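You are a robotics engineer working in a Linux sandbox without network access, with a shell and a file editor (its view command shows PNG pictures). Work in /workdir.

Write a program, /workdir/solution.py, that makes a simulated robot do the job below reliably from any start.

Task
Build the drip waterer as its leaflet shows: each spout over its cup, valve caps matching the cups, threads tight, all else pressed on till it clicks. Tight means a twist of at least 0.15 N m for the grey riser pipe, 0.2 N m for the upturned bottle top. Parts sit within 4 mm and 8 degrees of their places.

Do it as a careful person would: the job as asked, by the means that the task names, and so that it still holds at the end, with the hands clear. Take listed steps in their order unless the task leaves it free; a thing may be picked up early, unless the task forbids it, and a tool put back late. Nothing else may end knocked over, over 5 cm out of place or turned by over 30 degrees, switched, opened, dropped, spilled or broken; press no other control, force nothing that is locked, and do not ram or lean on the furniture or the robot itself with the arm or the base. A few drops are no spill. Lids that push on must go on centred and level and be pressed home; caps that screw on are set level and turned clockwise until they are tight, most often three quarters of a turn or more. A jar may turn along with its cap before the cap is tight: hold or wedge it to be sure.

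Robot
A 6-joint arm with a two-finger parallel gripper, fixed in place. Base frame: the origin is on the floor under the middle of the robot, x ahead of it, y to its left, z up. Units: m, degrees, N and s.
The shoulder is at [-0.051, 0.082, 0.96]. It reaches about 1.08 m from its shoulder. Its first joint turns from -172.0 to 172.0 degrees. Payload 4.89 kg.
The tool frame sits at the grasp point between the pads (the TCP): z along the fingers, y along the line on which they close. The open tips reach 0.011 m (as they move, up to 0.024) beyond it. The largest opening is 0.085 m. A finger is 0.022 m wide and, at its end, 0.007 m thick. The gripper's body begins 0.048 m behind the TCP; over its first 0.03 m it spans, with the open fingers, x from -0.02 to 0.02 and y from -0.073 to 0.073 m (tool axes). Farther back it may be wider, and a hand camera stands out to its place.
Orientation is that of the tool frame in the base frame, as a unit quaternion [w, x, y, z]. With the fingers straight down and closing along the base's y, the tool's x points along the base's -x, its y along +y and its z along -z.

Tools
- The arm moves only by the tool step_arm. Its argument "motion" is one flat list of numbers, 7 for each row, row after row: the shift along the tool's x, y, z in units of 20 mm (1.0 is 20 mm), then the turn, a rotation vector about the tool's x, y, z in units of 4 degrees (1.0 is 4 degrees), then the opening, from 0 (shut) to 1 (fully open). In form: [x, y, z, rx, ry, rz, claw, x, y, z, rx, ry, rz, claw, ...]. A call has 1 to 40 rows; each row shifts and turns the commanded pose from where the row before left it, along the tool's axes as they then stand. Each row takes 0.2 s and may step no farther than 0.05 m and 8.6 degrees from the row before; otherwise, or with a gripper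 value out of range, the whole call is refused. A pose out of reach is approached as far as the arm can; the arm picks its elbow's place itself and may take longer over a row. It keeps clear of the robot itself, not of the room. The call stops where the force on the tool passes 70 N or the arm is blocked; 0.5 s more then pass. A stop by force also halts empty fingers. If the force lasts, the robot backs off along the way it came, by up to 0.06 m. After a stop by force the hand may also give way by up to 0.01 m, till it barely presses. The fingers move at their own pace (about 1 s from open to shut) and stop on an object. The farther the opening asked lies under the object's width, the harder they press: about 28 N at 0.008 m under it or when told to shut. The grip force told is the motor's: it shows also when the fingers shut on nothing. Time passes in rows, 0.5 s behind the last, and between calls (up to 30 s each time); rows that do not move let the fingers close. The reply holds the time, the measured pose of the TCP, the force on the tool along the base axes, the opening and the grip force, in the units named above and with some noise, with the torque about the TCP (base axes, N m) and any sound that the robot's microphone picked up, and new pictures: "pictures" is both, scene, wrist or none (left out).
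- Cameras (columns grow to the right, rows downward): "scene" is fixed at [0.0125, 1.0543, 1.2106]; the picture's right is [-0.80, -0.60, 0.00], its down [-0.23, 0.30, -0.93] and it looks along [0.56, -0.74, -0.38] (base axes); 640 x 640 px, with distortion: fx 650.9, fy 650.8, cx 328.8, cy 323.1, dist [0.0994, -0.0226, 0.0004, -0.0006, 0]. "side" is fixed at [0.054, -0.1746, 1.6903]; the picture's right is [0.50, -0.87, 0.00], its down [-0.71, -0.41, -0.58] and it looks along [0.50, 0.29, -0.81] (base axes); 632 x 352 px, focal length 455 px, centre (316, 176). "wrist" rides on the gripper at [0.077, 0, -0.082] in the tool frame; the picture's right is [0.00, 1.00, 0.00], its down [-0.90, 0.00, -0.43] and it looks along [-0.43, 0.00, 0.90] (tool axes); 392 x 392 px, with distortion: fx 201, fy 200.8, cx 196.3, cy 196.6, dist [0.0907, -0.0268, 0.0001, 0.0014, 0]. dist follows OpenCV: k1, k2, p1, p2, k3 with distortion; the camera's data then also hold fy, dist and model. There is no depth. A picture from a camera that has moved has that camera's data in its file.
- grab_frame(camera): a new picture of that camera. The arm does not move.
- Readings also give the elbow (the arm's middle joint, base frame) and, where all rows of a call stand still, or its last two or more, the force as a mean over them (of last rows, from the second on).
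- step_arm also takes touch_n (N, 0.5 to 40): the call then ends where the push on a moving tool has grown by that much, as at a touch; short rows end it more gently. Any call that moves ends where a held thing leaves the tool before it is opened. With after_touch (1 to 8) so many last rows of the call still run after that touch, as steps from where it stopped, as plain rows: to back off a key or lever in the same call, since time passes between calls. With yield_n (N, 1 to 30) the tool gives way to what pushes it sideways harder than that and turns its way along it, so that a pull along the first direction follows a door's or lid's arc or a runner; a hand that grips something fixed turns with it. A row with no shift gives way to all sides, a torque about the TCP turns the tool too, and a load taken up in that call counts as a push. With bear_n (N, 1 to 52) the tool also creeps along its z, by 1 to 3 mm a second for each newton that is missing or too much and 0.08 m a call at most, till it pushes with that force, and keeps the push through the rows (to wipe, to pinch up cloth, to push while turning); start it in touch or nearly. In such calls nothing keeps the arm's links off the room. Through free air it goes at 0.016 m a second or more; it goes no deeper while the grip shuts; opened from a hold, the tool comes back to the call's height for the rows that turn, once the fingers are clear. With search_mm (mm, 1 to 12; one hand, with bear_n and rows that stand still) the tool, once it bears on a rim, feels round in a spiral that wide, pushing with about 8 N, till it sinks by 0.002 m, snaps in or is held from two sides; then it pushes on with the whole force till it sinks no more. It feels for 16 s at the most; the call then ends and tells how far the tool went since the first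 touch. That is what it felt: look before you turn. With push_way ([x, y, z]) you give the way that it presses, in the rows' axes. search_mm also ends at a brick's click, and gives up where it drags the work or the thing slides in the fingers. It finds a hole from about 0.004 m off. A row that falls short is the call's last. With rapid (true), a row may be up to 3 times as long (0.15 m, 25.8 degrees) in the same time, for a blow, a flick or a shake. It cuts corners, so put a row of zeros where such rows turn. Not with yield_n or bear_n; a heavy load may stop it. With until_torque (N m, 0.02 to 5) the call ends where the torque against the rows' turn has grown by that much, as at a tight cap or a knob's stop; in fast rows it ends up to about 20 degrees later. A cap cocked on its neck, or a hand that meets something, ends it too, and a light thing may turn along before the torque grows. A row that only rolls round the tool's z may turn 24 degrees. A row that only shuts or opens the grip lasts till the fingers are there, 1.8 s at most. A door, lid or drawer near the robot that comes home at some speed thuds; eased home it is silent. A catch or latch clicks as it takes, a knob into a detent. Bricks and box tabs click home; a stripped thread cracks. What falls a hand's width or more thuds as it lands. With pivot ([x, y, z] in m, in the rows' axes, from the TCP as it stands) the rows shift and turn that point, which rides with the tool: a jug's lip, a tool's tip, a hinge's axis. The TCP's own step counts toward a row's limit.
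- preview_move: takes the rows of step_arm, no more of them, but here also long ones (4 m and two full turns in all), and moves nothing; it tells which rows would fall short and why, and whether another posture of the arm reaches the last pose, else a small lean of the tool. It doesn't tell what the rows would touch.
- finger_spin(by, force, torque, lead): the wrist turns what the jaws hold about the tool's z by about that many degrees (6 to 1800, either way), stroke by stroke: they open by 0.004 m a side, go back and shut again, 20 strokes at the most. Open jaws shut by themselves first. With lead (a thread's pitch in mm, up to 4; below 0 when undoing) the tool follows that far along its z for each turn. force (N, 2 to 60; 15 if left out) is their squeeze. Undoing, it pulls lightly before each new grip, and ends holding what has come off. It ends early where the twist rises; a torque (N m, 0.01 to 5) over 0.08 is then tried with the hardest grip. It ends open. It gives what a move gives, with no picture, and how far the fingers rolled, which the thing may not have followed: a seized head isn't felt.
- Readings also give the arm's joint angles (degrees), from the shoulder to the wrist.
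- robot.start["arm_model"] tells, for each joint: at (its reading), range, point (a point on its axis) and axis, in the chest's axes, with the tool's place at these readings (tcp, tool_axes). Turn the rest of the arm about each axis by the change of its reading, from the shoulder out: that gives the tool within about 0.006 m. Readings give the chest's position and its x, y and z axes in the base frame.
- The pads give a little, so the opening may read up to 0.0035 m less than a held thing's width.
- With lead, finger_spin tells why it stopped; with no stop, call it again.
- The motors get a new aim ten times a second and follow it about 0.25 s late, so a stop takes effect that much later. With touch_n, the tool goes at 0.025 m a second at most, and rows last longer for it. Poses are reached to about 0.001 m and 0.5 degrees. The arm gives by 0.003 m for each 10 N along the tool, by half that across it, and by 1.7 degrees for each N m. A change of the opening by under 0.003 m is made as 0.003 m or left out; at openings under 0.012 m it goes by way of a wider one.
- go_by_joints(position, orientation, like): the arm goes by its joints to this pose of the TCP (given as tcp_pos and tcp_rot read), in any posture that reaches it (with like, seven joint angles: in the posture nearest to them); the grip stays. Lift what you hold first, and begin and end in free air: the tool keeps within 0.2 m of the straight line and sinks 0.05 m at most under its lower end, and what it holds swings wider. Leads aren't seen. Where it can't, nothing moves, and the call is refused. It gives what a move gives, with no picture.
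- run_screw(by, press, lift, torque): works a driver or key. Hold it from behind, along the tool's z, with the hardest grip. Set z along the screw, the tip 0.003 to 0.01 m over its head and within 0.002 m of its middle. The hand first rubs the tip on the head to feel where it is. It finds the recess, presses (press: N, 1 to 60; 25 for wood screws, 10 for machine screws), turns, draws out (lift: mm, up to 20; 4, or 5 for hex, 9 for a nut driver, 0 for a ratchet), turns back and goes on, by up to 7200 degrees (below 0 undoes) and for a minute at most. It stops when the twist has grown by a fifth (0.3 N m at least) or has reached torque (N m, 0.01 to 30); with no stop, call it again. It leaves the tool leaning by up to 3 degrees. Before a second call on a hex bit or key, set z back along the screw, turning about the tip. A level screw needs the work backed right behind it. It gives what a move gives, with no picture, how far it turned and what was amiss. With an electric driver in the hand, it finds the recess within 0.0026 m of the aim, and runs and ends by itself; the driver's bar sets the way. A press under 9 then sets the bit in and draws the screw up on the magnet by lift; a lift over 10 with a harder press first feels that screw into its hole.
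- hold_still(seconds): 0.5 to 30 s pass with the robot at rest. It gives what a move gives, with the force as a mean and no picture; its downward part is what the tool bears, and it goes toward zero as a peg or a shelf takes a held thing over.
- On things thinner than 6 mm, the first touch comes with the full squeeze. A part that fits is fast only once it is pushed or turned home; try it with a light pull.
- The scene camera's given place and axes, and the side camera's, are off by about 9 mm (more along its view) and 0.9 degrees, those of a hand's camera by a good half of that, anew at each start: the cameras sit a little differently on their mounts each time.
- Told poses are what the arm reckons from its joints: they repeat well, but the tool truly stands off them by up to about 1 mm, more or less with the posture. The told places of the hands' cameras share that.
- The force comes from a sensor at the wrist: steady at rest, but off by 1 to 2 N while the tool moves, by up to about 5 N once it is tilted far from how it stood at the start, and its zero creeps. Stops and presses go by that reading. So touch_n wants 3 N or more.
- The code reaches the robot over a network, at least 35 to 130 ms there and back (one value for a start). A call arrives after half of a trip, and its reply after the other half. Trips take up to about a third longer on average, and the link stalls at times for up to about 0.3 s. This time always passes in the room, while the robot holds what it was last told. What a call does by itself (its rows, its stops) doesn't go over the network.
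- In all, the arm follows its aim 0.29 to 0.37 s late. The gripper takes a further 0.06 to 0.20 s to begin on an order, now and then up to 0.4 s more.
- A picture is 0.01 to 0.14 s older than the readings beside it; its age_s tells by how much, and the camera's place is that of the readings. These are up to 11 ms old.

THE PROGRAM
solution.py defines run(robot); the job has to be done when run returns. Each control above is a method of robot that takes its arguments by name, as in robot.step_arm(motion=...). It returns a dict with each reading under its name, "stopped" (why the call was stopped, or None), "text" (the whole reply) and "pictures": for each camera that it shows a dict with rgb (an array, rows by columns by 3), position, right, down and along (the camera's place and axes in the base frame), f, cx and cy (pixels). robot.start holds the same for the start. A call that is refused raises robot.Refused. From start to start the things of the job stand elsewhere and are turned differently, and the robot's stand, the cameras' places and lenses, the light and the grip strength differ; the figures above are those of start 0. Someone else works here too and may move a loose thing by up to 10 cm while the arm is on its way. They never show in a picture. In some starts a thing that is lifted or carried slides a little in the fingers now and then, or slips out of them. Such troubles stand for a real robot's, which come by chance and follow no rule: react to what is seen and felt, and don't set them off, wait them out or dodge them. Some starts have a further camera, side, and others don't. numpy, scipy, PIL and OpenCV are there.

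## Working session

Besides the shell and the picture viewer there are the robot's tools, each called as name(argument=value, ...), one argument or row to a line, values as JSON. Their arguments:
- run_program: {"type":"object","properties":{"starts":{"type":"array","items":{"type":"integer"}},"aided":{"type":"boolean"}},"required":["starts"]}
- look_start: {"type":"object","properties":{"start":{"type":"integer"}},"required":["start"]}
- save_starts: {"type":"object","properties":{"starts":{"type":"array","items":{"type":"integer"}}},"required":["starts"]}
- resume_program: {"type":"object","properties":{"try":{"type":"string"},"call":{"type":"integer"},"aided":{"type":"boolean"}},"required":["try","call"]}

Start 0 reads:
time_s: 0.0
tcp_pos: [0.2385, 0.4702, 1.0506]
tcp_rot: [0.001, -0.001, 1.0, -0.001]
ft_force: [0.0, 0.0, 0.0]
torque: [0.0, 0.0, 0.0]
opening: 0.0851
finger_force: 0.1
joint angles: [53.8, 0.5, 0.0, 103.1, 103.6, 90.1, 53.7]
elbow: [0.057, 0.0068, 1.385]
chest position: [-0.0, 0.0002, 0.96]
chest axes: [[1.0, 0.0, 0.0], [0.0, 1.0, 0.0], [0.0, 0.0, 1.0]]
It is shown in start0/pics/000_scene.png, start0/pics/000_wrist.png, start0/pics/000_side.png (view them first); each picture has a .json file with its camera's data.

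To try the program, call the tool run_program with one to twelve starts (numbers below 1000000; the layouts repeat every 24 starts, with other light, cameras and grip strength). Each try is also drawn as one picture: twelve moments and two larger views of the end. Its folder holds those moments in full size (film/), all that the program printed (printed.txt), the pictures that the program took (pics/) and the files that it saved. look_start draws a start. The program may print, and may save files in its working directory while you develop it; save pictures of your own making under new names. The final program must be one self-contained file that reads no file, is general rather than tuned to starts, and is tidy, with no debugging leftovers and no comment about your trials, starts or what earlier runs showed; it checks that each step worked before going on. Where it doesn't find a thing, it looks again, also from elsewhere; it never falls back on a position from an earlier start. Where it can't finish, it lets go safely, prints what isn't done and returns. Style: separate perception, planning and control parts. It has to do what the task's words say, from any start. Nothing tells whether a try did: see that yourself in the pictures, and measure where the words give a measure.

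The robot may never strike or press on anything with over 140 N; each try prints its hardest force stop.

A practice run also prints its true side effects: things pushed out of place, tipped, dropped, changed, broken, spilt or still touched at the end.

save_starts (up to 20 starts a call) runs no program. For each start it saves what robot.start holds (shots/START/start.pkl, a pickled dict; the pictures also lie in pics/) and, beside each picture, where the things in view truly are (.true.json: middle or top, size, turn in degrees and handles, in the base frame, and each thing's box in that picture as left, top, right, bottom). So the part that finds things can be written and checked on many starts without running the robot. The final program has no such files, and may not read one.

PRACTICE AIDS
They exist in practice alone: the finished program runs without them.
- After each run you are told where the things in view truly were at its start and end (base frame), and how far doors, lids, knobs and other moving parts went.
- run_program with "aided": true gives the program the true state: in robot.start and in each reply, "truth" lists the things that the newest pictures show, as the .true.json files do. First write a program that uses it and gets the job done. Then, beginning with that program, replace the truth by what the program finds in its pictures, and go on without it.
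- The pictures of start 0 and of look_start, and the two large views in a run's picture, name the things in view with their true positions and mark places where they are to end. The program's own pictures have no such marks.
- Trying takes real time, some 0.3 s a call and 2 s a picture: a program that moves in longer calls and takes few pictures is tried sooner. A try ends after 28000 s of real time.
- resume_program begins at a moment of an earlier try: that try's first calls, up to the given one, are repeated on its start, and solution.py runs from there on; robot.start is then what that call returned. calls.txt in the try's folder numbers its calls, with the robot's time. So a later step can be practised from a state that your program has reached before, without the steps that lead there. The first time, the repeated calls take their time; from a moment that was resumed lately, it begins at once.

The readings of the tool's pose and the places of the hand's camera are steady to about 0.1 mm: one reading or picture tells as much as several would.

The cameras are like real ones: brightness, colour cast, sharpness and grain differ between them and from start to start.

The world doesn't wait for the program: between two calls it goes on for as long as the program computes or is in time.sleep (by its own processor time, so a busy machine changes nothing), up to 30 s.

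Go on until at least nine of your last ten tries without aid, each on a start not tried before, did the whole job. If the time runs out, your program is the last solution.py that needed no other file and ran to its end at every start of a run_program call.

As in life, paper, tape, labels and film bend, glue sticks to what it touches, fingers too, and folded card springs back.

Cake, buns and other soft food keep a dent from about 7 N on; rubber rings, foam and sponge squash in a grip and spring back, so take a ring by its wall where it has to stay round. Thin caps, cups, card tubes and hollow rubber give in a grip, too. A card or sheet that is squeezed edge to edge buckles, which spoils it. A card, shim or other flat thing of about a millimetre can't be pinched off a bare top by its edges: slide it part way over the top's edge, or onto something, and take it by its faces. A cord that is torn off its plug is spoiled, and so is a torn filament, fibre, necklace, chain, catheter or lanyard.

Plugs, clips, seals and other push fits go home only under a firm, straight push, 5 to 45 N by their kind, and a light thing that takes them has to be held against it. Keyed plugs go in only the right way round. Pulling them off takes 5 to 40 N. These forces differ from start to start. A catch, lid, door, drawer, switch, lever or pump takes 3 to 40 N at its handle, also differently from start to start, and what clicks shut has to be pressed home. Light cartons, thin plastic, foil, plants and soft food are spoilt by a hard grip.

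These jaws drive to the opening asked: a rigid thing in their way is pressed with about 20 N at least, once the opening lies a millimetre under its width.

```bash
cd /workdir; ls -laR . | head -50; cat start0/pics/*.json; nproc; free -g; python3 -V; pip list 2>/dev/null
```

```text
.:
total 16
drwxr-xr-x  4 agent agent 4096 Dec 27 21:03 .
drwxr-xr-x 22 root  root  4096 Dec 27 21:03 ..
drwxr-xr-x  2 agent agent 4096 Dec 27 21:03 pics
drwxr-xr-x  3 agent agent 4096 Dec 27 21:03 start0

./pics:
total 8
drwxr-xr-x 2 agent agent 4096 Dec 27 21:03 .
drwxr-xr-x 4 agent agent 4096 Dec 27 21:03 ..

./start0:
total 12
drwxr-xr-x 3 agent agent 4096 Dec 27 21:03 .
drwxr-xr-x 4 agent agent 4096 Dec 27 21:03 ..
drwxr-xr-x 2 agent agent 4096 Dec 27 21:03 pics

./start0/pics:
total 1192
drwxr-xr-x 2 agent agent   4096 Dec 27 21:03 .
drwxr-xr-x 3 agent agent   4096 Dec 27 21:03 ..
-rw-r--r-- 1 agent agent    277 Jan  1  1970 000_scene.json
-rw-r--r-- 1 agent agent 600349 Jan  1  1970 000_scene.png
-rw-r--r-- 1 agent agent    197 Jan  1  1970 000_side.json
-rw-r--r-- 1 agent agent 339283 Jan  1  1970 000_side.png
-rw-r--r-- 1 agent agent    271 Jan  1  1970 000_wrist.json
-rw-r--r-- 1 agent agent 255025 Jan  1  1970 000_wrist.png
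{"position": [0.0125, 1.0543, 1.2106], "right": [-0.7963, -0.6049, 0.0], "down": [-0.2291, 0.3017, -0.9255], "along": [0.5598, -0.737, -0.3788], "f": 650.9, "cx": 328.8, "cy": 323.1, "fy": 650.8, "dist": [0.0994, -0.0226, 0.0004, -0.0006, 0], "model": "radial", "age_s": 0.096}{"position": [0.054, -0.1746, 1.6903], "right": [0.4978, -0.8673, 0.0], "down": [-0.7058, -0.4051, -0.5811], "along": [0.504, 0.2893, -0.8139], "f": 454.7, "cx": 316.0, "cy": 176.0, "age_s": 0.095}{"position": [0.1621, 0.4705, 1.1318], "right": [-0.0014, 1.0, 0.0005], "down": [0.9024, 0.001, 0.4307], "along": [0.4307, 0.001, -0.9025], "f": 201.0, "cx": 196.3, "cy": 196.6, "fy": 200.8, "dist": [0.0907, -0.0268, 0.0001, 0.0014, 0], "model": "radial", "age_s": 0.065}2
               total        used        free      shared  buff/cache   available
Mem:               3           0           3           0           0           3
Swap:              0           0           0
Python 3.13.15
```

View /workdir/start0/pics/000_scene.png

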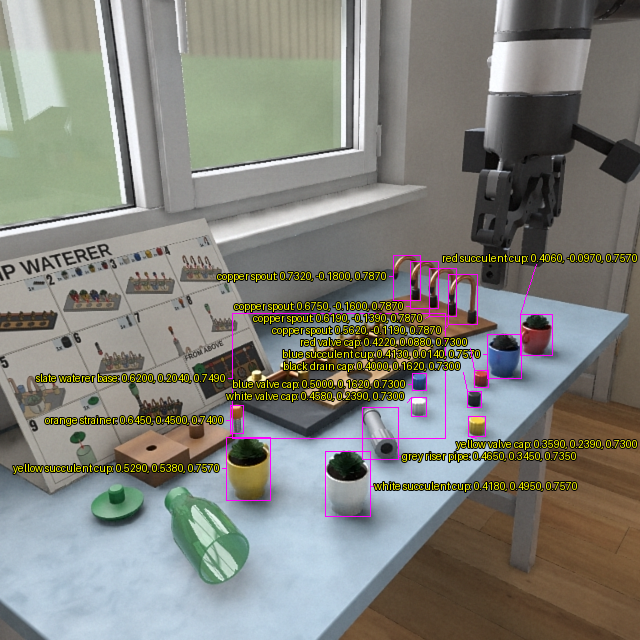

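View /workdir/start0/pics/000_wrist.png

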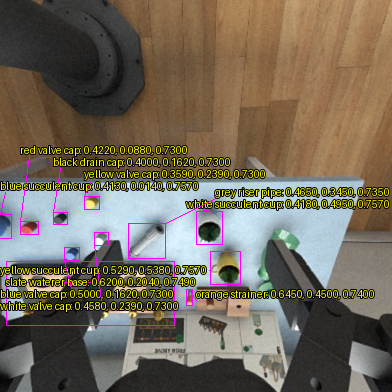

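View /workdir/start0/pics/000_side.png

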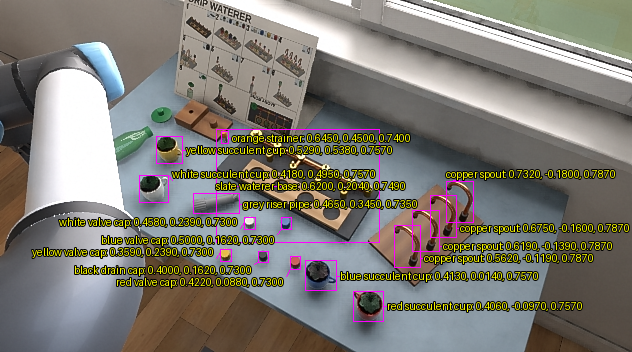

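save_starts(
  starts=[0,1,2,3,4,5,6,7,8,9,10,11],
)

```text
shots/0: start.pkl, pics/000_scene.true.json, pics/000_wrist.true.json, pics/000_side.true.json
shots/1: start.pkl, pics/000_scene.true.json, pics/000_wrist.true.json, pics/000_side.true.json
shots/2: start.pkl, pics/000_scene.true.json, pics/000_wrist.true.json, pics/000_side.true.json
shots/3: start.pkl, pics/000_scene.true.json, pics/000_wrist.true.json, pics/000_side.true.json
shots/4: start.pkl, pics/000_scene.true.json, pics/000_wrist.true.json, pics/000_side.true.json
shots/5: start.pkl, pics/000_scene.true.json, pics/000_wrist.true.json, pics/000_side.true.json
shots/6: start.pkl, pics/000_scene.true.json, pics/000_wrist.true.json, pics/000_side.true.json
shots/7: start.pkl, pics/000_scene.true.json, pics/000_wrist.true.json, pics/000_side.true.json
shots/8: start.pkl, pics/000_scene.true.json, pics/000_wrist.true.json, pics/000_side.true.json
shots/9: start.pkl, pics/000_scene.true.json, pics/000_wrist.true.json, pics/000_side.true.json
shots/10: start.pkl, pics/000_scene.true.json, pics/000_wrist.true.json, pics/000_side.true.json
shots/11: start.pkl, pics/000_scene.true.json, pics/000_wrist.true.json, pics/000_side.true.json
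```

look_start(
  start=1,
)

```text
time_s: 0.0
tcp_pos: [0.5547, 0.0733, 1.0304]
tcp_rot: [0.0, 0.0, 1.0, 0.0]
ft_force: [0.0, 0.0, 0.0]
torque: [0.0, 0.0, 0.0]
opening: 0.0853
finger_force: 0.0
joint angles: [-7.1, 0.9, 0.0, 105.8, 106.6, 90.0, -7.1]
elbow: [0.067, 0.0059, 1.385]
chest position: [-0.0, 0.0, 0.9599]
chest axes: [[1.0, 0.0, 0.0], [0.0, 1.0, 0.0], [0.0, 0.0, 1.0]]
pictures: runs/002_start1/pics/000_scene.png, runs/002_start1/pics/000_wrist.png, runs/002_start1/pics/000_side.png
```

```bash
cd /workdir; ls shots/0 shots/0/pics; cat shots/0/pics/000_scene.true.json; echo; python3 -c "
import pickle
d=pickle.load(open('shots/0/start.pkl','rb'))
for k,v in d.items():
    if k=='pictures':
        for c,p in v.items(): print(c,{a:(b if a!='rgb' else b.shape) for a,b in p.items()})
    else: print(k,':',v)
"; python3 -c "import numpy, scipy, cv2, PIL; print(numpy.__version__, scipy.__version__, cv2.__version__, PIL.__version__)"; which gcc g++ cc
```

```text
shots/0:
pics
start.pkl

shots/0/pics:
000_scene.json
000_scene.png
000_scene.true.json
000_side.json
000_side.png
000_side.true.json
000_wrist.json
000_wrist.png
000_wrist.true.json
{"time_s": 0.0, "things": [{"name": "slate waterer base", "centre": [0.62, 0.204, 0.749], "size": [0.4, 0.16, 0.058], "yaw": -92.0, "tilt": 0, "foot_top_z": [0.72, 0.778], "box": [232, 313, 445, 438]}, {"name": "red succulent cup", "centre": [0.406, -0.097, 0.757], "size": [0.072, 0.054, 0.074], "yaw": 76.0, "tilt": 0, "foot_top_z": [0.72, 0.794], "box": [520, 314, 552, 355]}, {"name": "orange strainer", "centre": [0.645, 0.45, 0.74], "size": [0.017, 0.017, 0.041], "yaw": -66.0, "tilt": 0, "foot_top_z": [0.72, 0.761], "box": [230, 405, 243, 433]}, {"name": "blue succulent cup", "centre": [0.413, 0.014, 0.757], "size": [0.072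, 0.054, 0.074], "yaw": -83.0, "tilt": 0, "foot_top_z": [0.72, 0.794], "box": [487, 334, 521, 378]}, {"name": "white succulent cup", "centre": [0.418, 0.495, 0.757], "size": [0.072, 0.054, 0.074], "yaw": -23.0, "tilt": 0, "foot_top_z": [0.72, 0.794], "box": [325, 451, 370, 516]}, {"name": "yellow succulent cup", "centre": [0.529, 0.538, 0.757], "size": [0.072, 0.054, 0.074], "yaw": -82.0, "tilt": 0, "foot_top_z": [0.72, 0.794], "box": [226, 437, 270, 500]}, {"name": "blue valve cap", "centre": [0.5, 0.162, 0.73], "size": [0.023, 0.023, 0.021], "yaw": -142.0, "tilt": 0, "foot_top_z": [0.72, 0.741], "box": [412, 373, 426, 390]}, {"name": "yellow valve cap", "centre": [0.359, 0.239, 0.73], "size": [0.023, 0.023, 0.021], "yaw": -57.0, "tilt": 0, "foot_top_z": [0.72, 0.741], "box": [468, 416, 485, 436]}, {"name": "copper spout", "centre": [0.619, -0.139, 0.787], "size": [0.018, 0.075, 0.111], "yaw": 160.0, "tilt": 1, "foot_top_z": [0.731, 0.844], "box": [429, 268, 456, 316]}, {"name": "copper spout", "centre": [0.562, -0.119, 0.787], "size": [0.018, 0.075, 0.111], "yaw": 160.0, "tilt": 1, "foot_top_z": [0.731, 0.844], "box": [448, 274, 477, 324]}, {"name": "copper spout", "centre": [0.675, -0.16, 0.787], "size": [0.018, 0.075, 0.111], "yaw": 160.0, "tilt": 1, "foot_top_z": [0.731, 0.844], "box": [410, 261, 438, 308]}, {"name": "white valve cap", "centre": [0.458, 0.239, 0.73], "size": [0.023, 0.023, 0.021], "yaw": 160.0, "tilt": 0, "foot_top_z": [0.72, 0.741], "box": [411, 397, 426, 416]}, {"name": "copper spout", "centre": [0.732, -0.18, 0.787], "size": [0.018, 0.075, 0.111], "yaw": 160.0, "tilt": 1, "foot_top_z": [0.731, 0.844], "box": [393, 255, 420, 300]}, {"name": "black drain cap", "centre": [0.4, 0.162, 0.73], "size": [0.02, 0.02, 0.02], "yaw": -84.0, "tilt": 0, "foot_top_z":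 [0.72, 0.74], "box": [467, 391, 481, 407]}, {"name": "grey riser pipe", "centre": [0.465, 0.345, 0.735], "size": [0.032, 0.032, 0.11], "yaw": -44.0, "tilt": 93, "foot_top_z": [0.716, 0.753], "box": [362, 407, 398, 459]}, {"name": "red valve cap", "centre": [0.422, 0.088, 0.73], "size": [0.023, 0.023, 0.021], "yaw": 96.0, "tilt": 0, "foot_top_z": [0.72, 0.741], "box": [474, 370, 488, 387]}]}
stopped : None
text : time_s: 0.0
tcp_pos: [0.2385, 0.4702, 1.0506]
tcp_rot: [0.001, -0.001, 1.0, -0.001]
ft_force: [0.0, 0.0, 0.0]
torque: [0.0, 0.0, 0.0]
opening: 0.0851
finger_force: 0.1
joint angles: [53.8, 0.5, 0.0, 103.1, 103.6, 90.1, 53.7]
elbow: [0.057, 0.0068, 1.385]
chest position: [-0.0, 0.0002, 0.96]
chest axes: [[1.0, 0.0, 0.0], [0.0, 1.0, 0.0], [0.0, 0.0, 1.0]]
time_s : 0.0
tcp_pos : [0.2385, 0.4702, 1.0506]
tcp_rot : [0.001, -0.001, 1.0, -0.001]
ft_force : [0.0, 0.0, 0.0]
torque : [0.0, 0.0, 0.0]
opening : 0.0851
finger_force : 0.1
joint angles : [53.8, 0.5, 0.0, 103.1, 103.6, 90.1, 53.7]
elbow : [0.057, 0.0068, 1.385]
chest position : [-0.0, 0.0002, 0.96]
chest axes : [[1.0, 0.0, 0.0], [0.0, 1.0, 0.0], [0.0, 0.0, 1.0]]
scene {'position': array([0.0125, 1.0543, 1.2106]), 'right': array([-0.7963, -0.6049,  0.    ]), 'down': array([-0.2291,  0.3017, -0.9255]), 'along': array([ 0.5598, -0.737 , -0.3788]), 'f': 650.9, 'cx': 328.8, 'cy': 323.1, 'fy': 650.8, 'dist': array([ 0.0994, -0.0226,  0.0004, -0.0006,  0.    ]), 'model': 'radial', 'age_s': 0.096, 'rgb': (640, 640, 3)}
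wrist {'position': array([0.1621, 0.4705, 1.1318]), 'right': array([-1.4e-03,  1.0e+00,  5.0e-04]), 'down': array([0.9024, 0.001 , 0.4307]), 'along': array([ 0.4307,  0.001 , -0.9025]), 'f': 201.0, 'cx': 196.3, 'cy': 196.6, 'fy': 200.8, 'dist': array([ 0.0907, -0.0268,  0.0001,  0.0014,  0.    ]), 'model': 'radial', 'age_s': 0.065, 'rgb': (392, 392, 3)}
side {'position': array([ 0.054 , -0.1746,  1.6903]), 'right': array([ 0.4978, -0.8673,  0.    ]), 'down': array([-0.7058, -0.4051, -0.5811]), 'along': array([ 0.504 ,  0.2893, -0.8139]), 'f': 454.7, 'cx': 316.0, 'cy': 176.0, 'age_s': 0.095, 'rgb': (352, 632, 3)}
arm_model : {'at': [53.79, 0.53, 0.0, 103.1, 103.62, 90.09, 53.73], 'range': [[-170.0, 170.0], [-95.0, 112.0], [0.0, 0.0], [2.0, 164.0], [-66.0, 273.0], [-170.0, 170.0], [-175.0, 175.0]], 'point': [[0.06, 0.0, 0.0], [-0.0513, 0.0815, 0.0], [-0.0513, 0.0815, 0.0], [0.0567, 0.0073, 0.425], [0.2817, 0.3147, 0.3327], [0.1792, 0.3897, 0.3327], [0.2384, 0.4703, 0.2327]], 'axis': [[0.0, 0.0, 1.0], [-0.8069, 0.5908, 0.0], [0.0, 0.0, 0.0], [-0.8069, 0.5908, 0.0], [0.8069, -0.5908, 0.0], [-0.5908, -0.8069, 0.0001], [0.0012, -0.001, -1.0]], 'slides': [False, False, False, False, False, False, False], 'tcp': [0.2386, 0.4701, 0.0906], 'tool_axes': [[-1.0, -0.0011, -0.0012], [-0.0011, 1.0, -0.001], [0.0012, -0.001, -1.0]]}
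2.3.5 1.16.1 4.12.0 12.3.0which: no gcc in (/usr/local/sbin:/usr/local/bin:/usr/sbin:/usr/bin:/sbin:/bin)
which: no g++ in (/usr/local/sbin:/usr/local/bin:/usr/sbin:/usr/bin:/sbin:/bin)
which: no cc in (/usr/local/sbin:/usr/local/bin:/usr/sbin:/usr/bin:/sbin:/bin)
```

View /workdir/runs/002_start1/pics/000_scene.png

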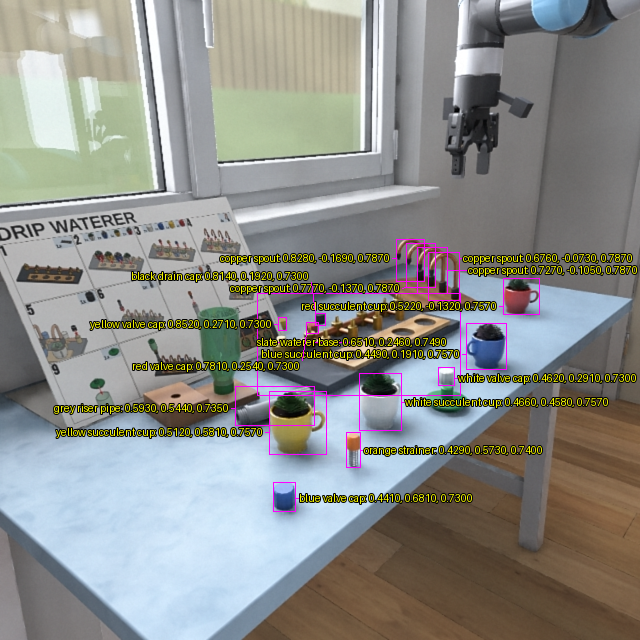

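View /workdir/shots/0/pics/000_scene.png

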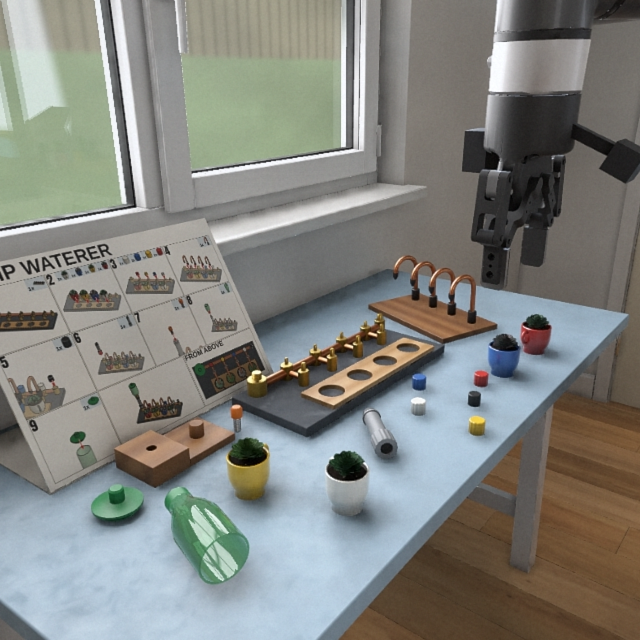

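```bash
cd /workdir; cat > mont.py <<'E'
import sys, cv2, numpy as np
def mont(files,out,cols,scale=1.0,crop=None):
    ims=[]
    for f in files:
        im=cv2.imread(f)
        if crop: im=im[crop[1]:crop[3],crop[0]:crop[2]]
        im=cv2.resize(im,None,fx=scale,fy=scale,interpolation=cv2.INTER_CUBIC if scale>1 else cv2.INTER_AREA)
        cv2.putText(im,f[-32:],(3,14),0,0.45,(0,0,255),1)
        ims.append(im)
    h=max(i.shape[0] for i in ims); w=max(i.shape[1] for i in ims)
    rows=(len(ims)+cols-1)//cols
    M=np.zeros((rows*h,cols*w,3),np.uint8)
    for k,i in enumerate(ims): M[k//cols*h:k//cols*h+i.shape[0],k%cols*w:k%cols*w+i.shape[1]]=i
    cv2.imwrite(out,M)
if __name__=='__main__':
    mont(sys.argv[4:],sys.argv[1],int(sys.argv[2]),float(sys.argv[3]))
E
mkdir -p v; python3 -c "
from mont import mont
mont([f'shots/{i}/pics/000_scene.png' for i in range(2,8)],'v/a.png',3,1,(0,160,640,640))
mont([f'shots/{i}/pics/000_side.png' for i in range(0,12)],'v/b.png',3,1)
mont([f'shots/0/pics/000_scene.png'],'v/c.png',1,4,(0,200,290,500))
"
```

```text
(no output)
```

View /workdir/v/a.png

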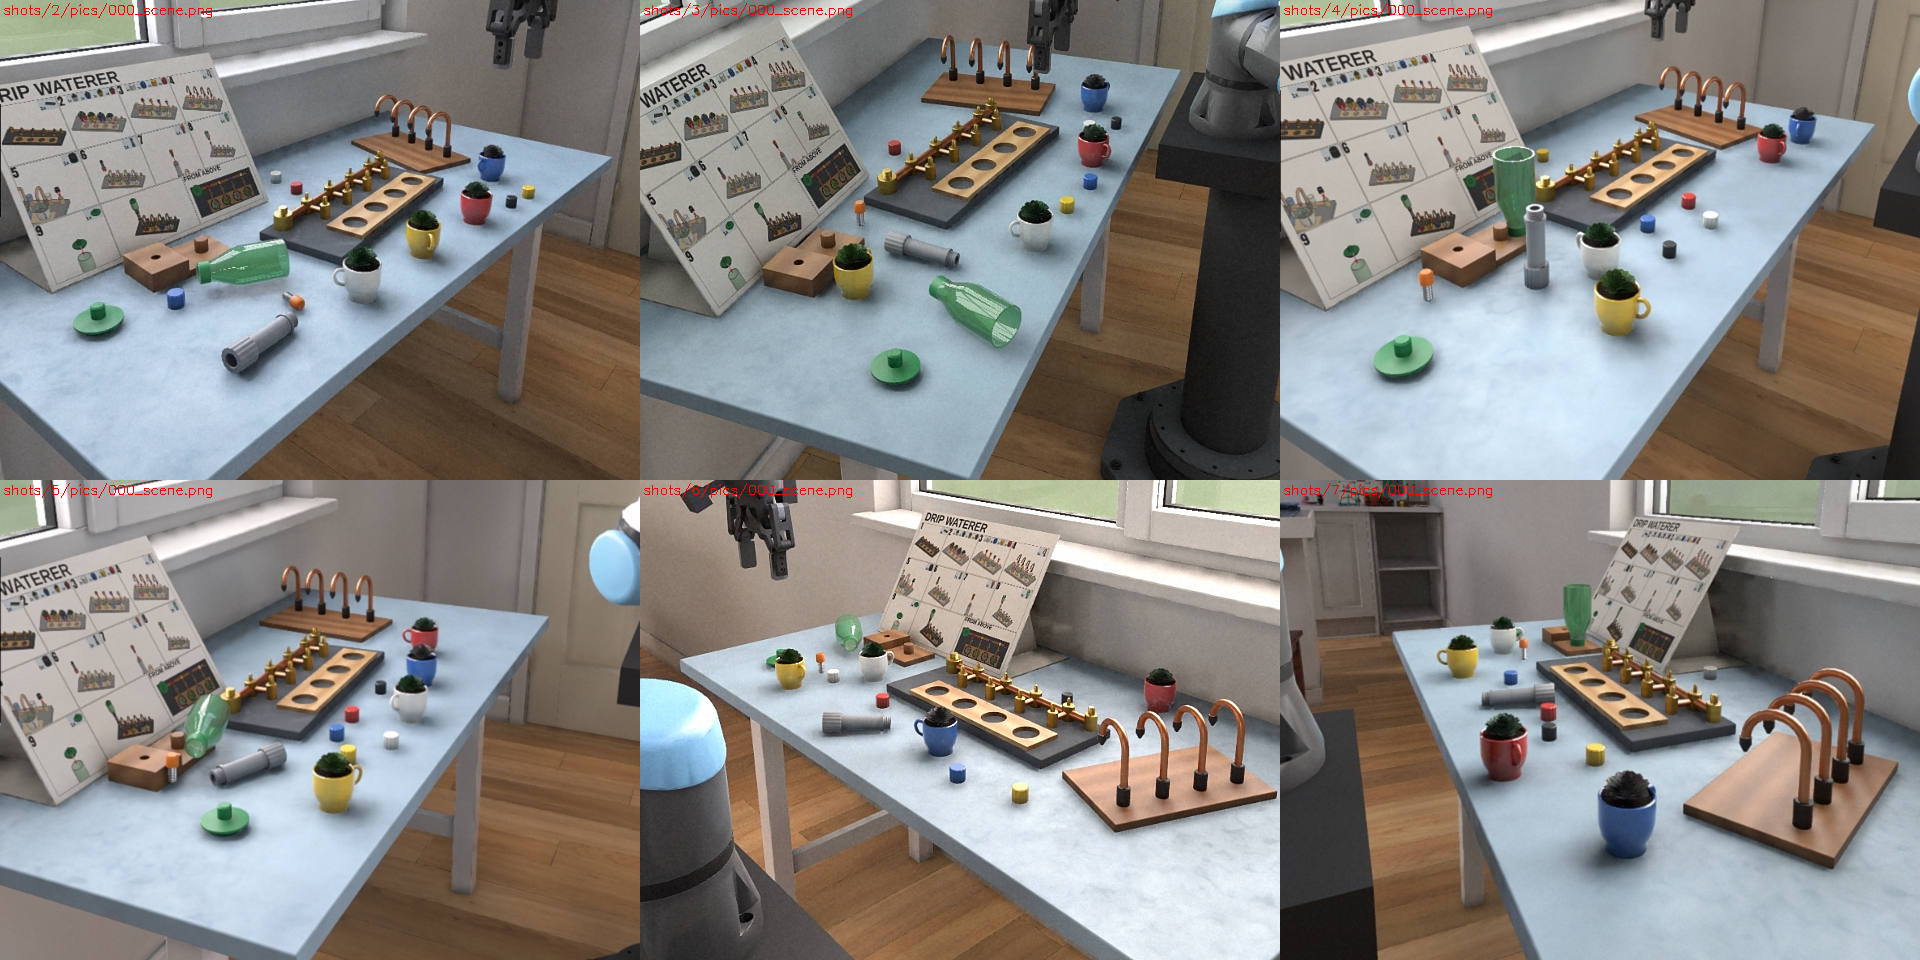

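View /workdir/v/b.png

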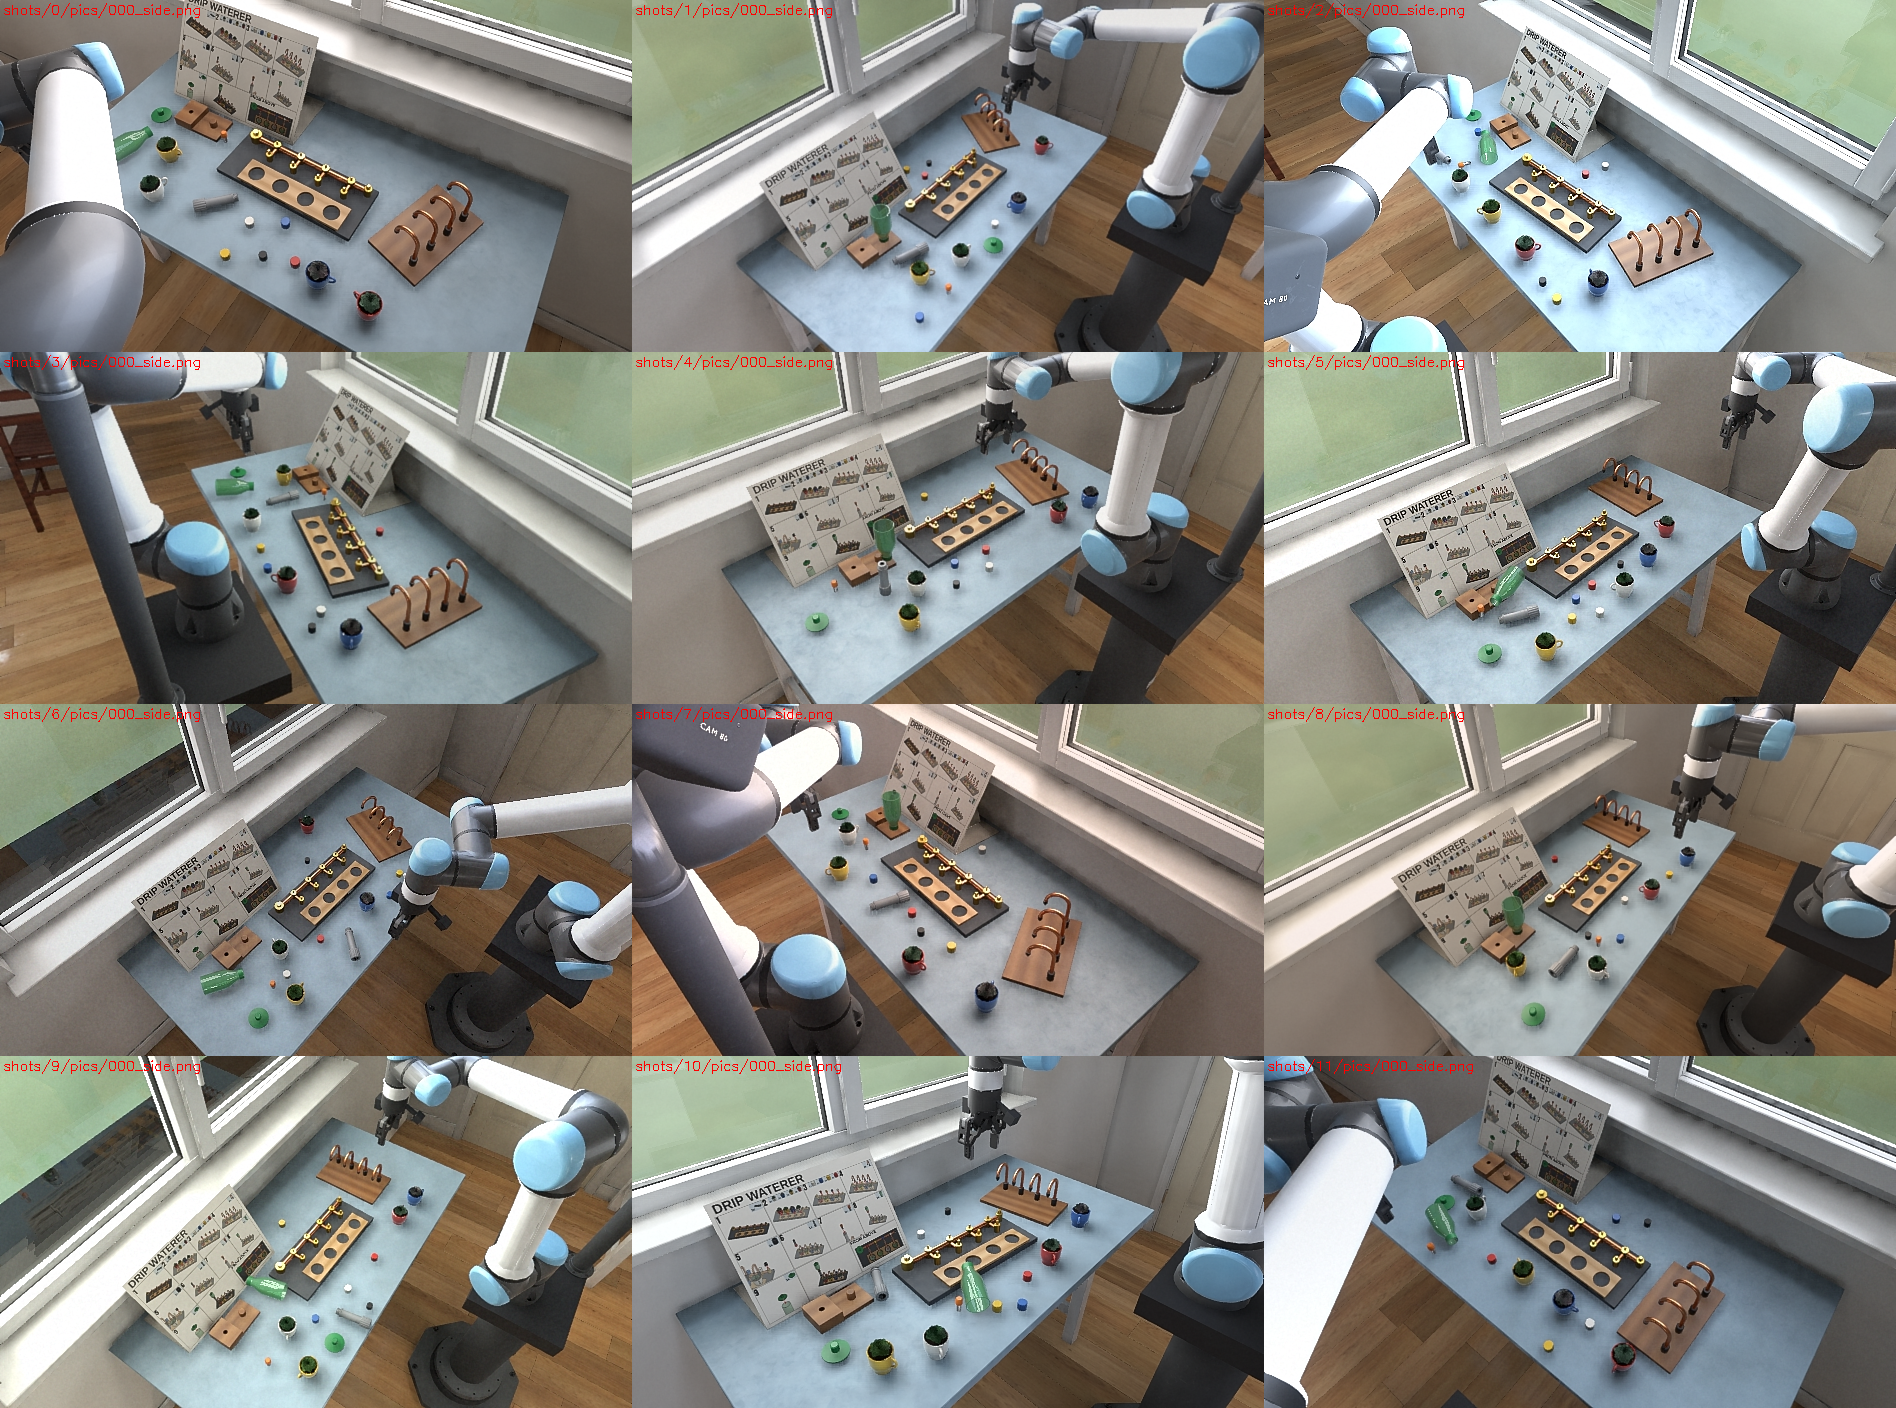

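View /workdir/v/c.png

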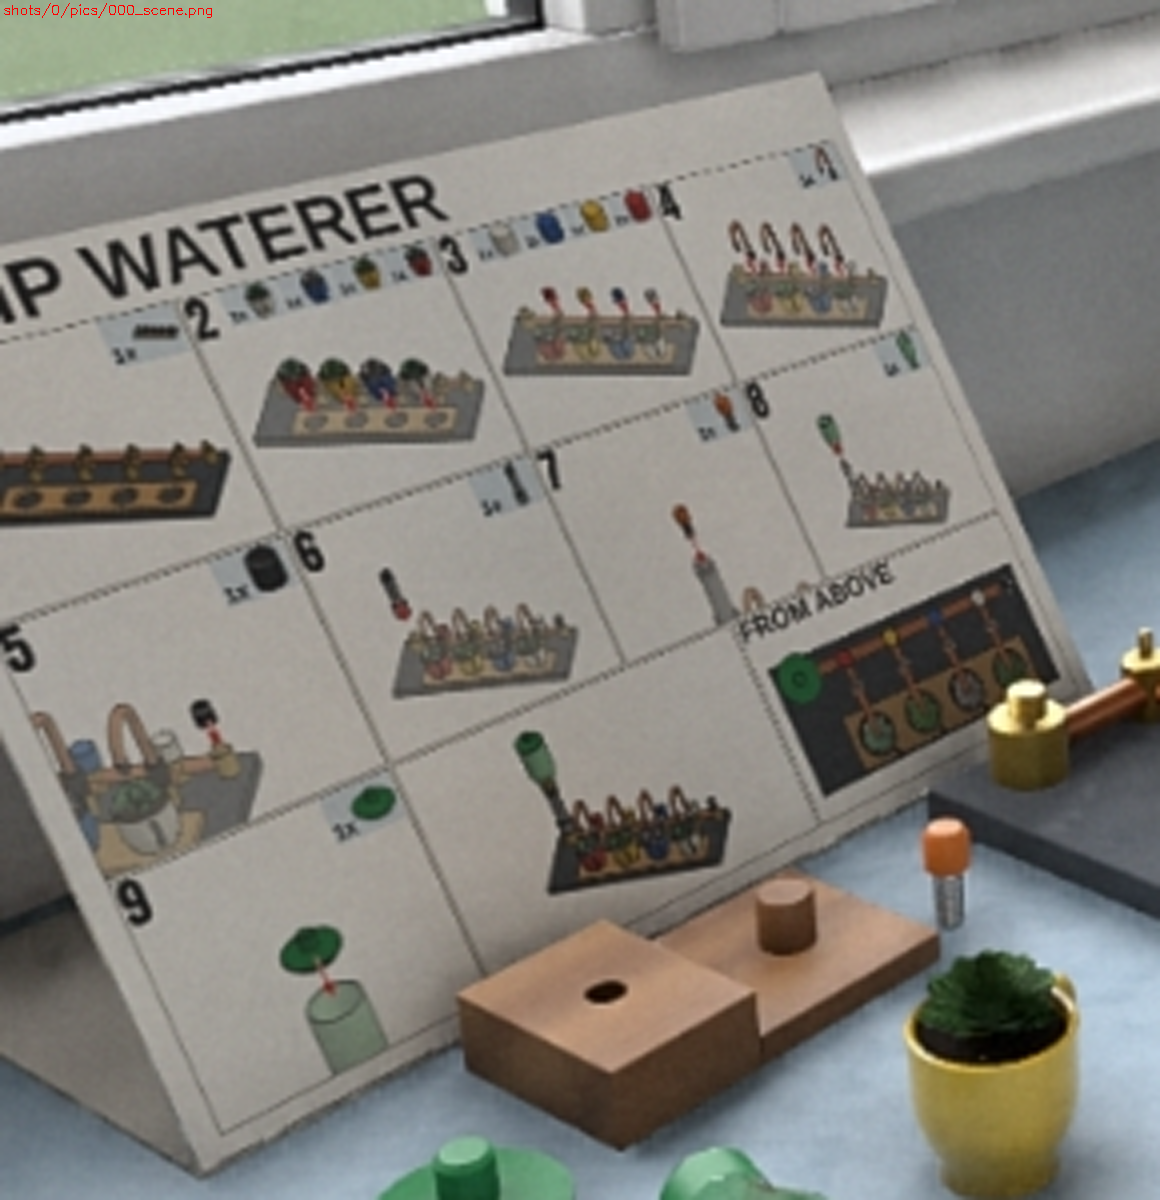

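save_starts(
  starts=[12,13,14,15,16,17,18,19,20,21,22,23],
)

```text
shots/12: start.pkl, pics/000_scene.true.json, pics/000_wrist.true.json, pics/000_side.true.json
shots/13: start.pkl, pics/000_scene.true.json, pics/000_wrist.true.json, pics/000_side.true.json
shots/14: start.pkl, pics/000_scene.true.json, pics/000_wrist.true.json, pics/000_side.true.json
shots/15: start.pkl, pics/000_scene.true.json, pics/000_wrist.true.json, pics/000_side.true.json
shots/16: start.pkl, pics/000_scene.true.json, pics/000_wrist.true.json, pics/000_side.true.json
shots/17: start.pkl, pics/000_scene.true.json, pics/000_wrist.true.json, pics/000_side.true.json
shots/18: start.pkl, pics/000_scene.true.json, pics/000_wrist.true.json, pics/000_side.true.json
shots/19: start.pkl, pics/000_scene.true.json, pics/000_wrist.true.json, pics/000_side.true.json
shots/20: start.pkl, pics/000_scene.true.json, pics/000_wrist.true.json, pics/000_side.true.json
shots/21: start.pkl, pics/000_scene.true.json, pics/000_wrist.true.json, pics/000_side.true.json
shots/22: start.pkl, pics/000_scene.true.json, pics/000_wrist.true.json, pics/000_side.true.json
shots/23: start.pkl, pics/000_scene.true.json, pics/000_wrist.true.json, pics/000_side.true.json
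```

```bash
cd /workdir; cat > tr.py <<'E'
import json,glob,pickle
def truth(s):
    T={}
    for f in sorted(glob.glob(f'shots/{s}/pics/*.true.json')):
        for t in json.load(open(f))['things']:
            T[(t['name'],tuple(t['centre']))]=t
    return list(T.values())
E
python3 -c "
from tr import *
import collections
N=collections.Counter()
for s in range(24):
    T=truth(s)
    for t in T: N[t['name']]+=1
print(N)
for s in range(24):
    T=truth(s)
    d=pickle.load(open(f'shots/{s}/start.pkl','rb'))
    print(s,list(d['pictures']),d['tcp_pos'],d['chest position'],[ (t['name'].split()[-1],t['centre'],t['yaw'],t['tilt']) for t in T if t['name'].split()[-1] in('base','pipe','strainer')])
"
```

```text
Counter({'copper spout': 96, 'slate waterer base': 24, 'red succulent cup': 24, 'orange strainer': 24, 'blue succulent cup': 24, 'white succulent cup': 24, 'yellow succulent cup': 24, 'blue valve cap': 24, 'yellow valve cap': 24, 'white valve cap': 24, 'black drain cap': 24, 'grey riser pipe': 24, 'red valve cap': 24})
0 ['scene', 'wrist', 'side'] [0.2385, 0.4702, 1.0506] [-0.0, 0.0002, 0.96] [('base', [0.62, 0.204, 0.749], -92.0, 0), ('strainer', [0.645, 0.45, 0.74], -66.0, 0), ('pipe', [0.465, 0.345, 0.735], -44.0, 93)]
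1 ['scene', 'wrist', 'side'] [0.5547, 0.0733, 1.0304] [-0.0, 0.0, 0.9599] [('base', [0.651, 0.246, 0.749], -91.0, 0), ('strainer', [0.429, 0.573, 0.74], 70.0, 0), ('pipe', [0.593, 0.544, 0.735], 68.0, 93)]
2 ['scene', 'wrist', 'side'] [0.3131, 0.3889, 1.0576] [0.0, -0.0001, 0.96] [('base', [0.618, 0.296, 0.749], -83.0, 0), ('strainer', [0.502, 0.607, 0.728], -98.0, 83), ('pipe', [0.463, 0.701, 0.735], -86.0, 93)]
3 ['scene', 'wrist', 'side'] [0.2803, 0.3657, 1.0226] [0.0, -0.0001, 0.96] [('base', [0.478, 0.182, 0.749], -99.0, 0), ('strainer', [0.563, 0.423, 0.74], -29.0, 0), ('pipe', [0.433, 0.473, 0.735], 178.0, 93)]
4 ['scene', 'wrist', 'side'] [0.5561, 0.0566, 0.9751] [-0.0, 0.0, 0.9599] [('base', [0.565, 0.172, 0.749], -91.0, 0), ('strainer', [0.591, 0.618, 0.74], -124.0, 0), ('pipe', [0.501, 0.516, 0.775], -59.0, 0)]
5 ['scene', 'wrist', 'side'] [0.4138, -0.1263, 1.0732] [-0.0, 0.0001, 0.9599] [('base', [0.665, 0.255, 0.749], -87.0, 0), ('strainer', [0.673, 0.638, 0.745], -170.0, 4), ('pipe', [0.596, 0.571, 0.735], 62.0, 93)]
6 ['scene', 'wrist', 'side'] [0.3576, 0.3784, 1.0247] [0.0001, -0.0, 0.9601] [('base', [0.706, 0.287, 0.749], -91.0, 0), ('strainer', [0.592, 0.658, 0.74], -17.0, 0), ('pipe', [0.499, 0.388, 0.735], -38.0, 93)]
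7 ['scene', 'wrist', 'side'] [0.2445, 0.3658, 1.0367] [-0.0001, 0.0, 0.9601] [('base', [0.555, 0.25, 0.749], -90.0, 0), ('strainer', [0.476, 0.531, 0.74], 138.0, 0), ('pipe', [0.394, 0.279, 0.735], 164.0, 93)]
8 ['scene', 'wrist', 'side'] [0.4521, 0.1993, 1.0504] [0.0001, 0.0001, 0.9603] [('base', [0.705, 0.25, 0.749], -90.0, 0), ('strainer', [0.547, 0.447, 0.74], 20.0, 0), ('pipe', [0.589, 0.552, 0.735], -88.0, 93)]
9 ['scene', 'wrist', 'side'] [0.5968, -0.1117, 1.0495] [0.0, 0.0001, 0.9602] [('base', [0.648, 0.169, 0.749], -92.0, 0), ('strainer', [0.56, 0.598, 0.74], -174.0, 0), ('pipe', [0.427, 0.343, 0.735], 8.0, 93)]
10 ['scene', 'wrist', 'side'] [0.595, 0.1831, 1.0218] [-0.0001, 0.0, 0.9599] [('base', [0.583, 0.233, 0.749], -95.0, 0), ('strainer', [0.463, 0.397, 0.74], -78.0, 0), ('pipe', [0.664, 0.48, 0.735], -27.0, 93)]
11 ['scene', 'wrist', 'side'] [0.2836, 0.3985, 1.063] [-0.0, -0.0001, 0.96] [('base', [0.608, 0.197, 0.749], -91.0, 0), ('strainer', [0.358, 0.479, 0.74], -91.0, 0), ('pipe', [0.573, 0.584, 0.735], 95.0, 93)]
12 ['scene', 'wrist', 'side'] [0.5265, -0.1529, 0.9882] [-0.0001, -0.0002, 0.9599] [('base', [0.699, 0.242, 0.749], -93.0, 0), ('strainer', [0.542, 0.581, 0.74], 128.0, 0), ('pipe', [0.653, 0.492, 0.735], 174.0, 93)]
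13 ['scene', 'wrist', 'side'] [0.3949, 0.2188, 1.0084] [-0.0001, 0.0001, 0.9599] [('base', [0.613, 0.295, 0.749], -91.0, 0), ('strainer', [0.493, 0.633, 0.74], -151.0, 0), ('pipe', [0.464, 0.321, 0.735], 80.0, 93)]
14 ['scene', 'wrist', 'side'] [0.5433, 0.137, 1.0083] [-0.0, -0.0001, 0.9601] [('base', [0.708, 0.233, 0.749], -88.0, 0), ('strainer', [0.577, 0.516, 0.74], 65.0, 0), ('pipe', [0.479, 0.342, 0.735], 130.0, 93)]
15 ['scene', 'wrist', 'side'] [0.5418, 0.1434, 0.9656] [0.0, -0.0001, 0.96] [('base', [0.655, 0.32, 0.749], -93.0, 0), ('strainer', [0.4, 0.742, 0.74], -58.0, 0), ('pipe', [0.595, 0.836, 0.735], -118.0, 93)]
16 ['scene', 'wrist', 'side'] [0.3561, 0.3203, 0.9723] [0.0001, -0.0002, 0.9599] [('base', [0.562, 0.215, 0.749], -90.0, 0), ('strainer', [0.492, 0.729, 0.74], -52.0, 0), ('pipe', [0.416, 0.412, 0.735], -102.0, 93)]
17 ['scene', 'wrist', 'side'] [0.5367, -0.1064, 0.9771] [0.0001, -0.0001, 0.9598] [('base', [0.564, 0.295, 0.749], -92.0, 0), ('strainer', [0.464, 0.533, 0.74], -3.0, 0), ('pipe', [0.594, 0.805, 0.735], 158.0, 93)]
18 ['scene', 'wrist', 'side'] [0.4894, 0.3258, 1.0249] [-0.0, 0.0, 0.9599] [('base', [0.552, 0.406, 0.749], -86.0, 0), ('strainer', [0.649, 0.636, 0.74], 89.0, 0), ('pipe', [0.54, 0.837, 0.735], 43.0, 93)]
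19 ['scene', 'wrist', 'side'] [0.3182, 0.298, 1.032] [0.0001, 0.0, 0.96] [('base', [0.523, 0.38, 0.749], -90.0, 0), ('strainer', [0.408, 0.698, 0.728], -141.0, 83), ('pipe', [0.334, 0.83, 0.735], -177.0, 93)]
20 ['scene', 'wrist', 'side'] [0.5027, 0.271, 0.9894] [0.0, -0.0001, 0.9599] [('base', [0.612, 0.348, 0.749], -178.0, 0), ('strainer', [0.397, 0.594, 0.74], 77.0, 0), ('pipe', [0.42, 0.806, 0.735], 7.0, 93)]
21 ['scene', 'wrist', 'side'] [0.5221, -0.0201, 0.9736] [0.0001, -0.0002, 0.96] [('base', [0.555, 0.35, 0.749], -90.0, 0), ('strainer', [0.532, 0.774, 0.74], -139.0, 0), ('pipe', [0.387, 0.447, 0.735], 4.0, 93)]
22 ['scene', 'wrist', 'side'] [0.4912, 0.2567, 1.0631] [0.0, 0.0001, 0.96] [('base', [0.506, 0.422, 0.749], -90.0, 0), ('strainer', [0.626, 0.369, 0.74], 98.0, 0), ('pipe', [0.375, 0.891, 0.735], 27.0, 93)]
23 ['scene', 'wrist', 'side'] [0.3881, 0.3589, 1.0485] [-0.0, -0.0001, 0.96] [('base', [0.723, 0.199, 0.749], -177.0, 0), ('strainer', [0.512, 0.526, 0.728], 74.0, 83), ('pipe', [0.638, 0.427, 0.735], 103.0, 93)]
```

```bash
cd /workdir; python3 -c "
from mont import mont
mont([f'shots/{i}/pics/000_scene.png' for i in range(8,16)],'v/a.png',3,1,(0,160,640,640))
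mont([f'shots/{i}/pics/000_scene.png' for i in range(16,24)],'v/b.png',3,1,(0,160,640,640))
"
```

```text
(no output)
```

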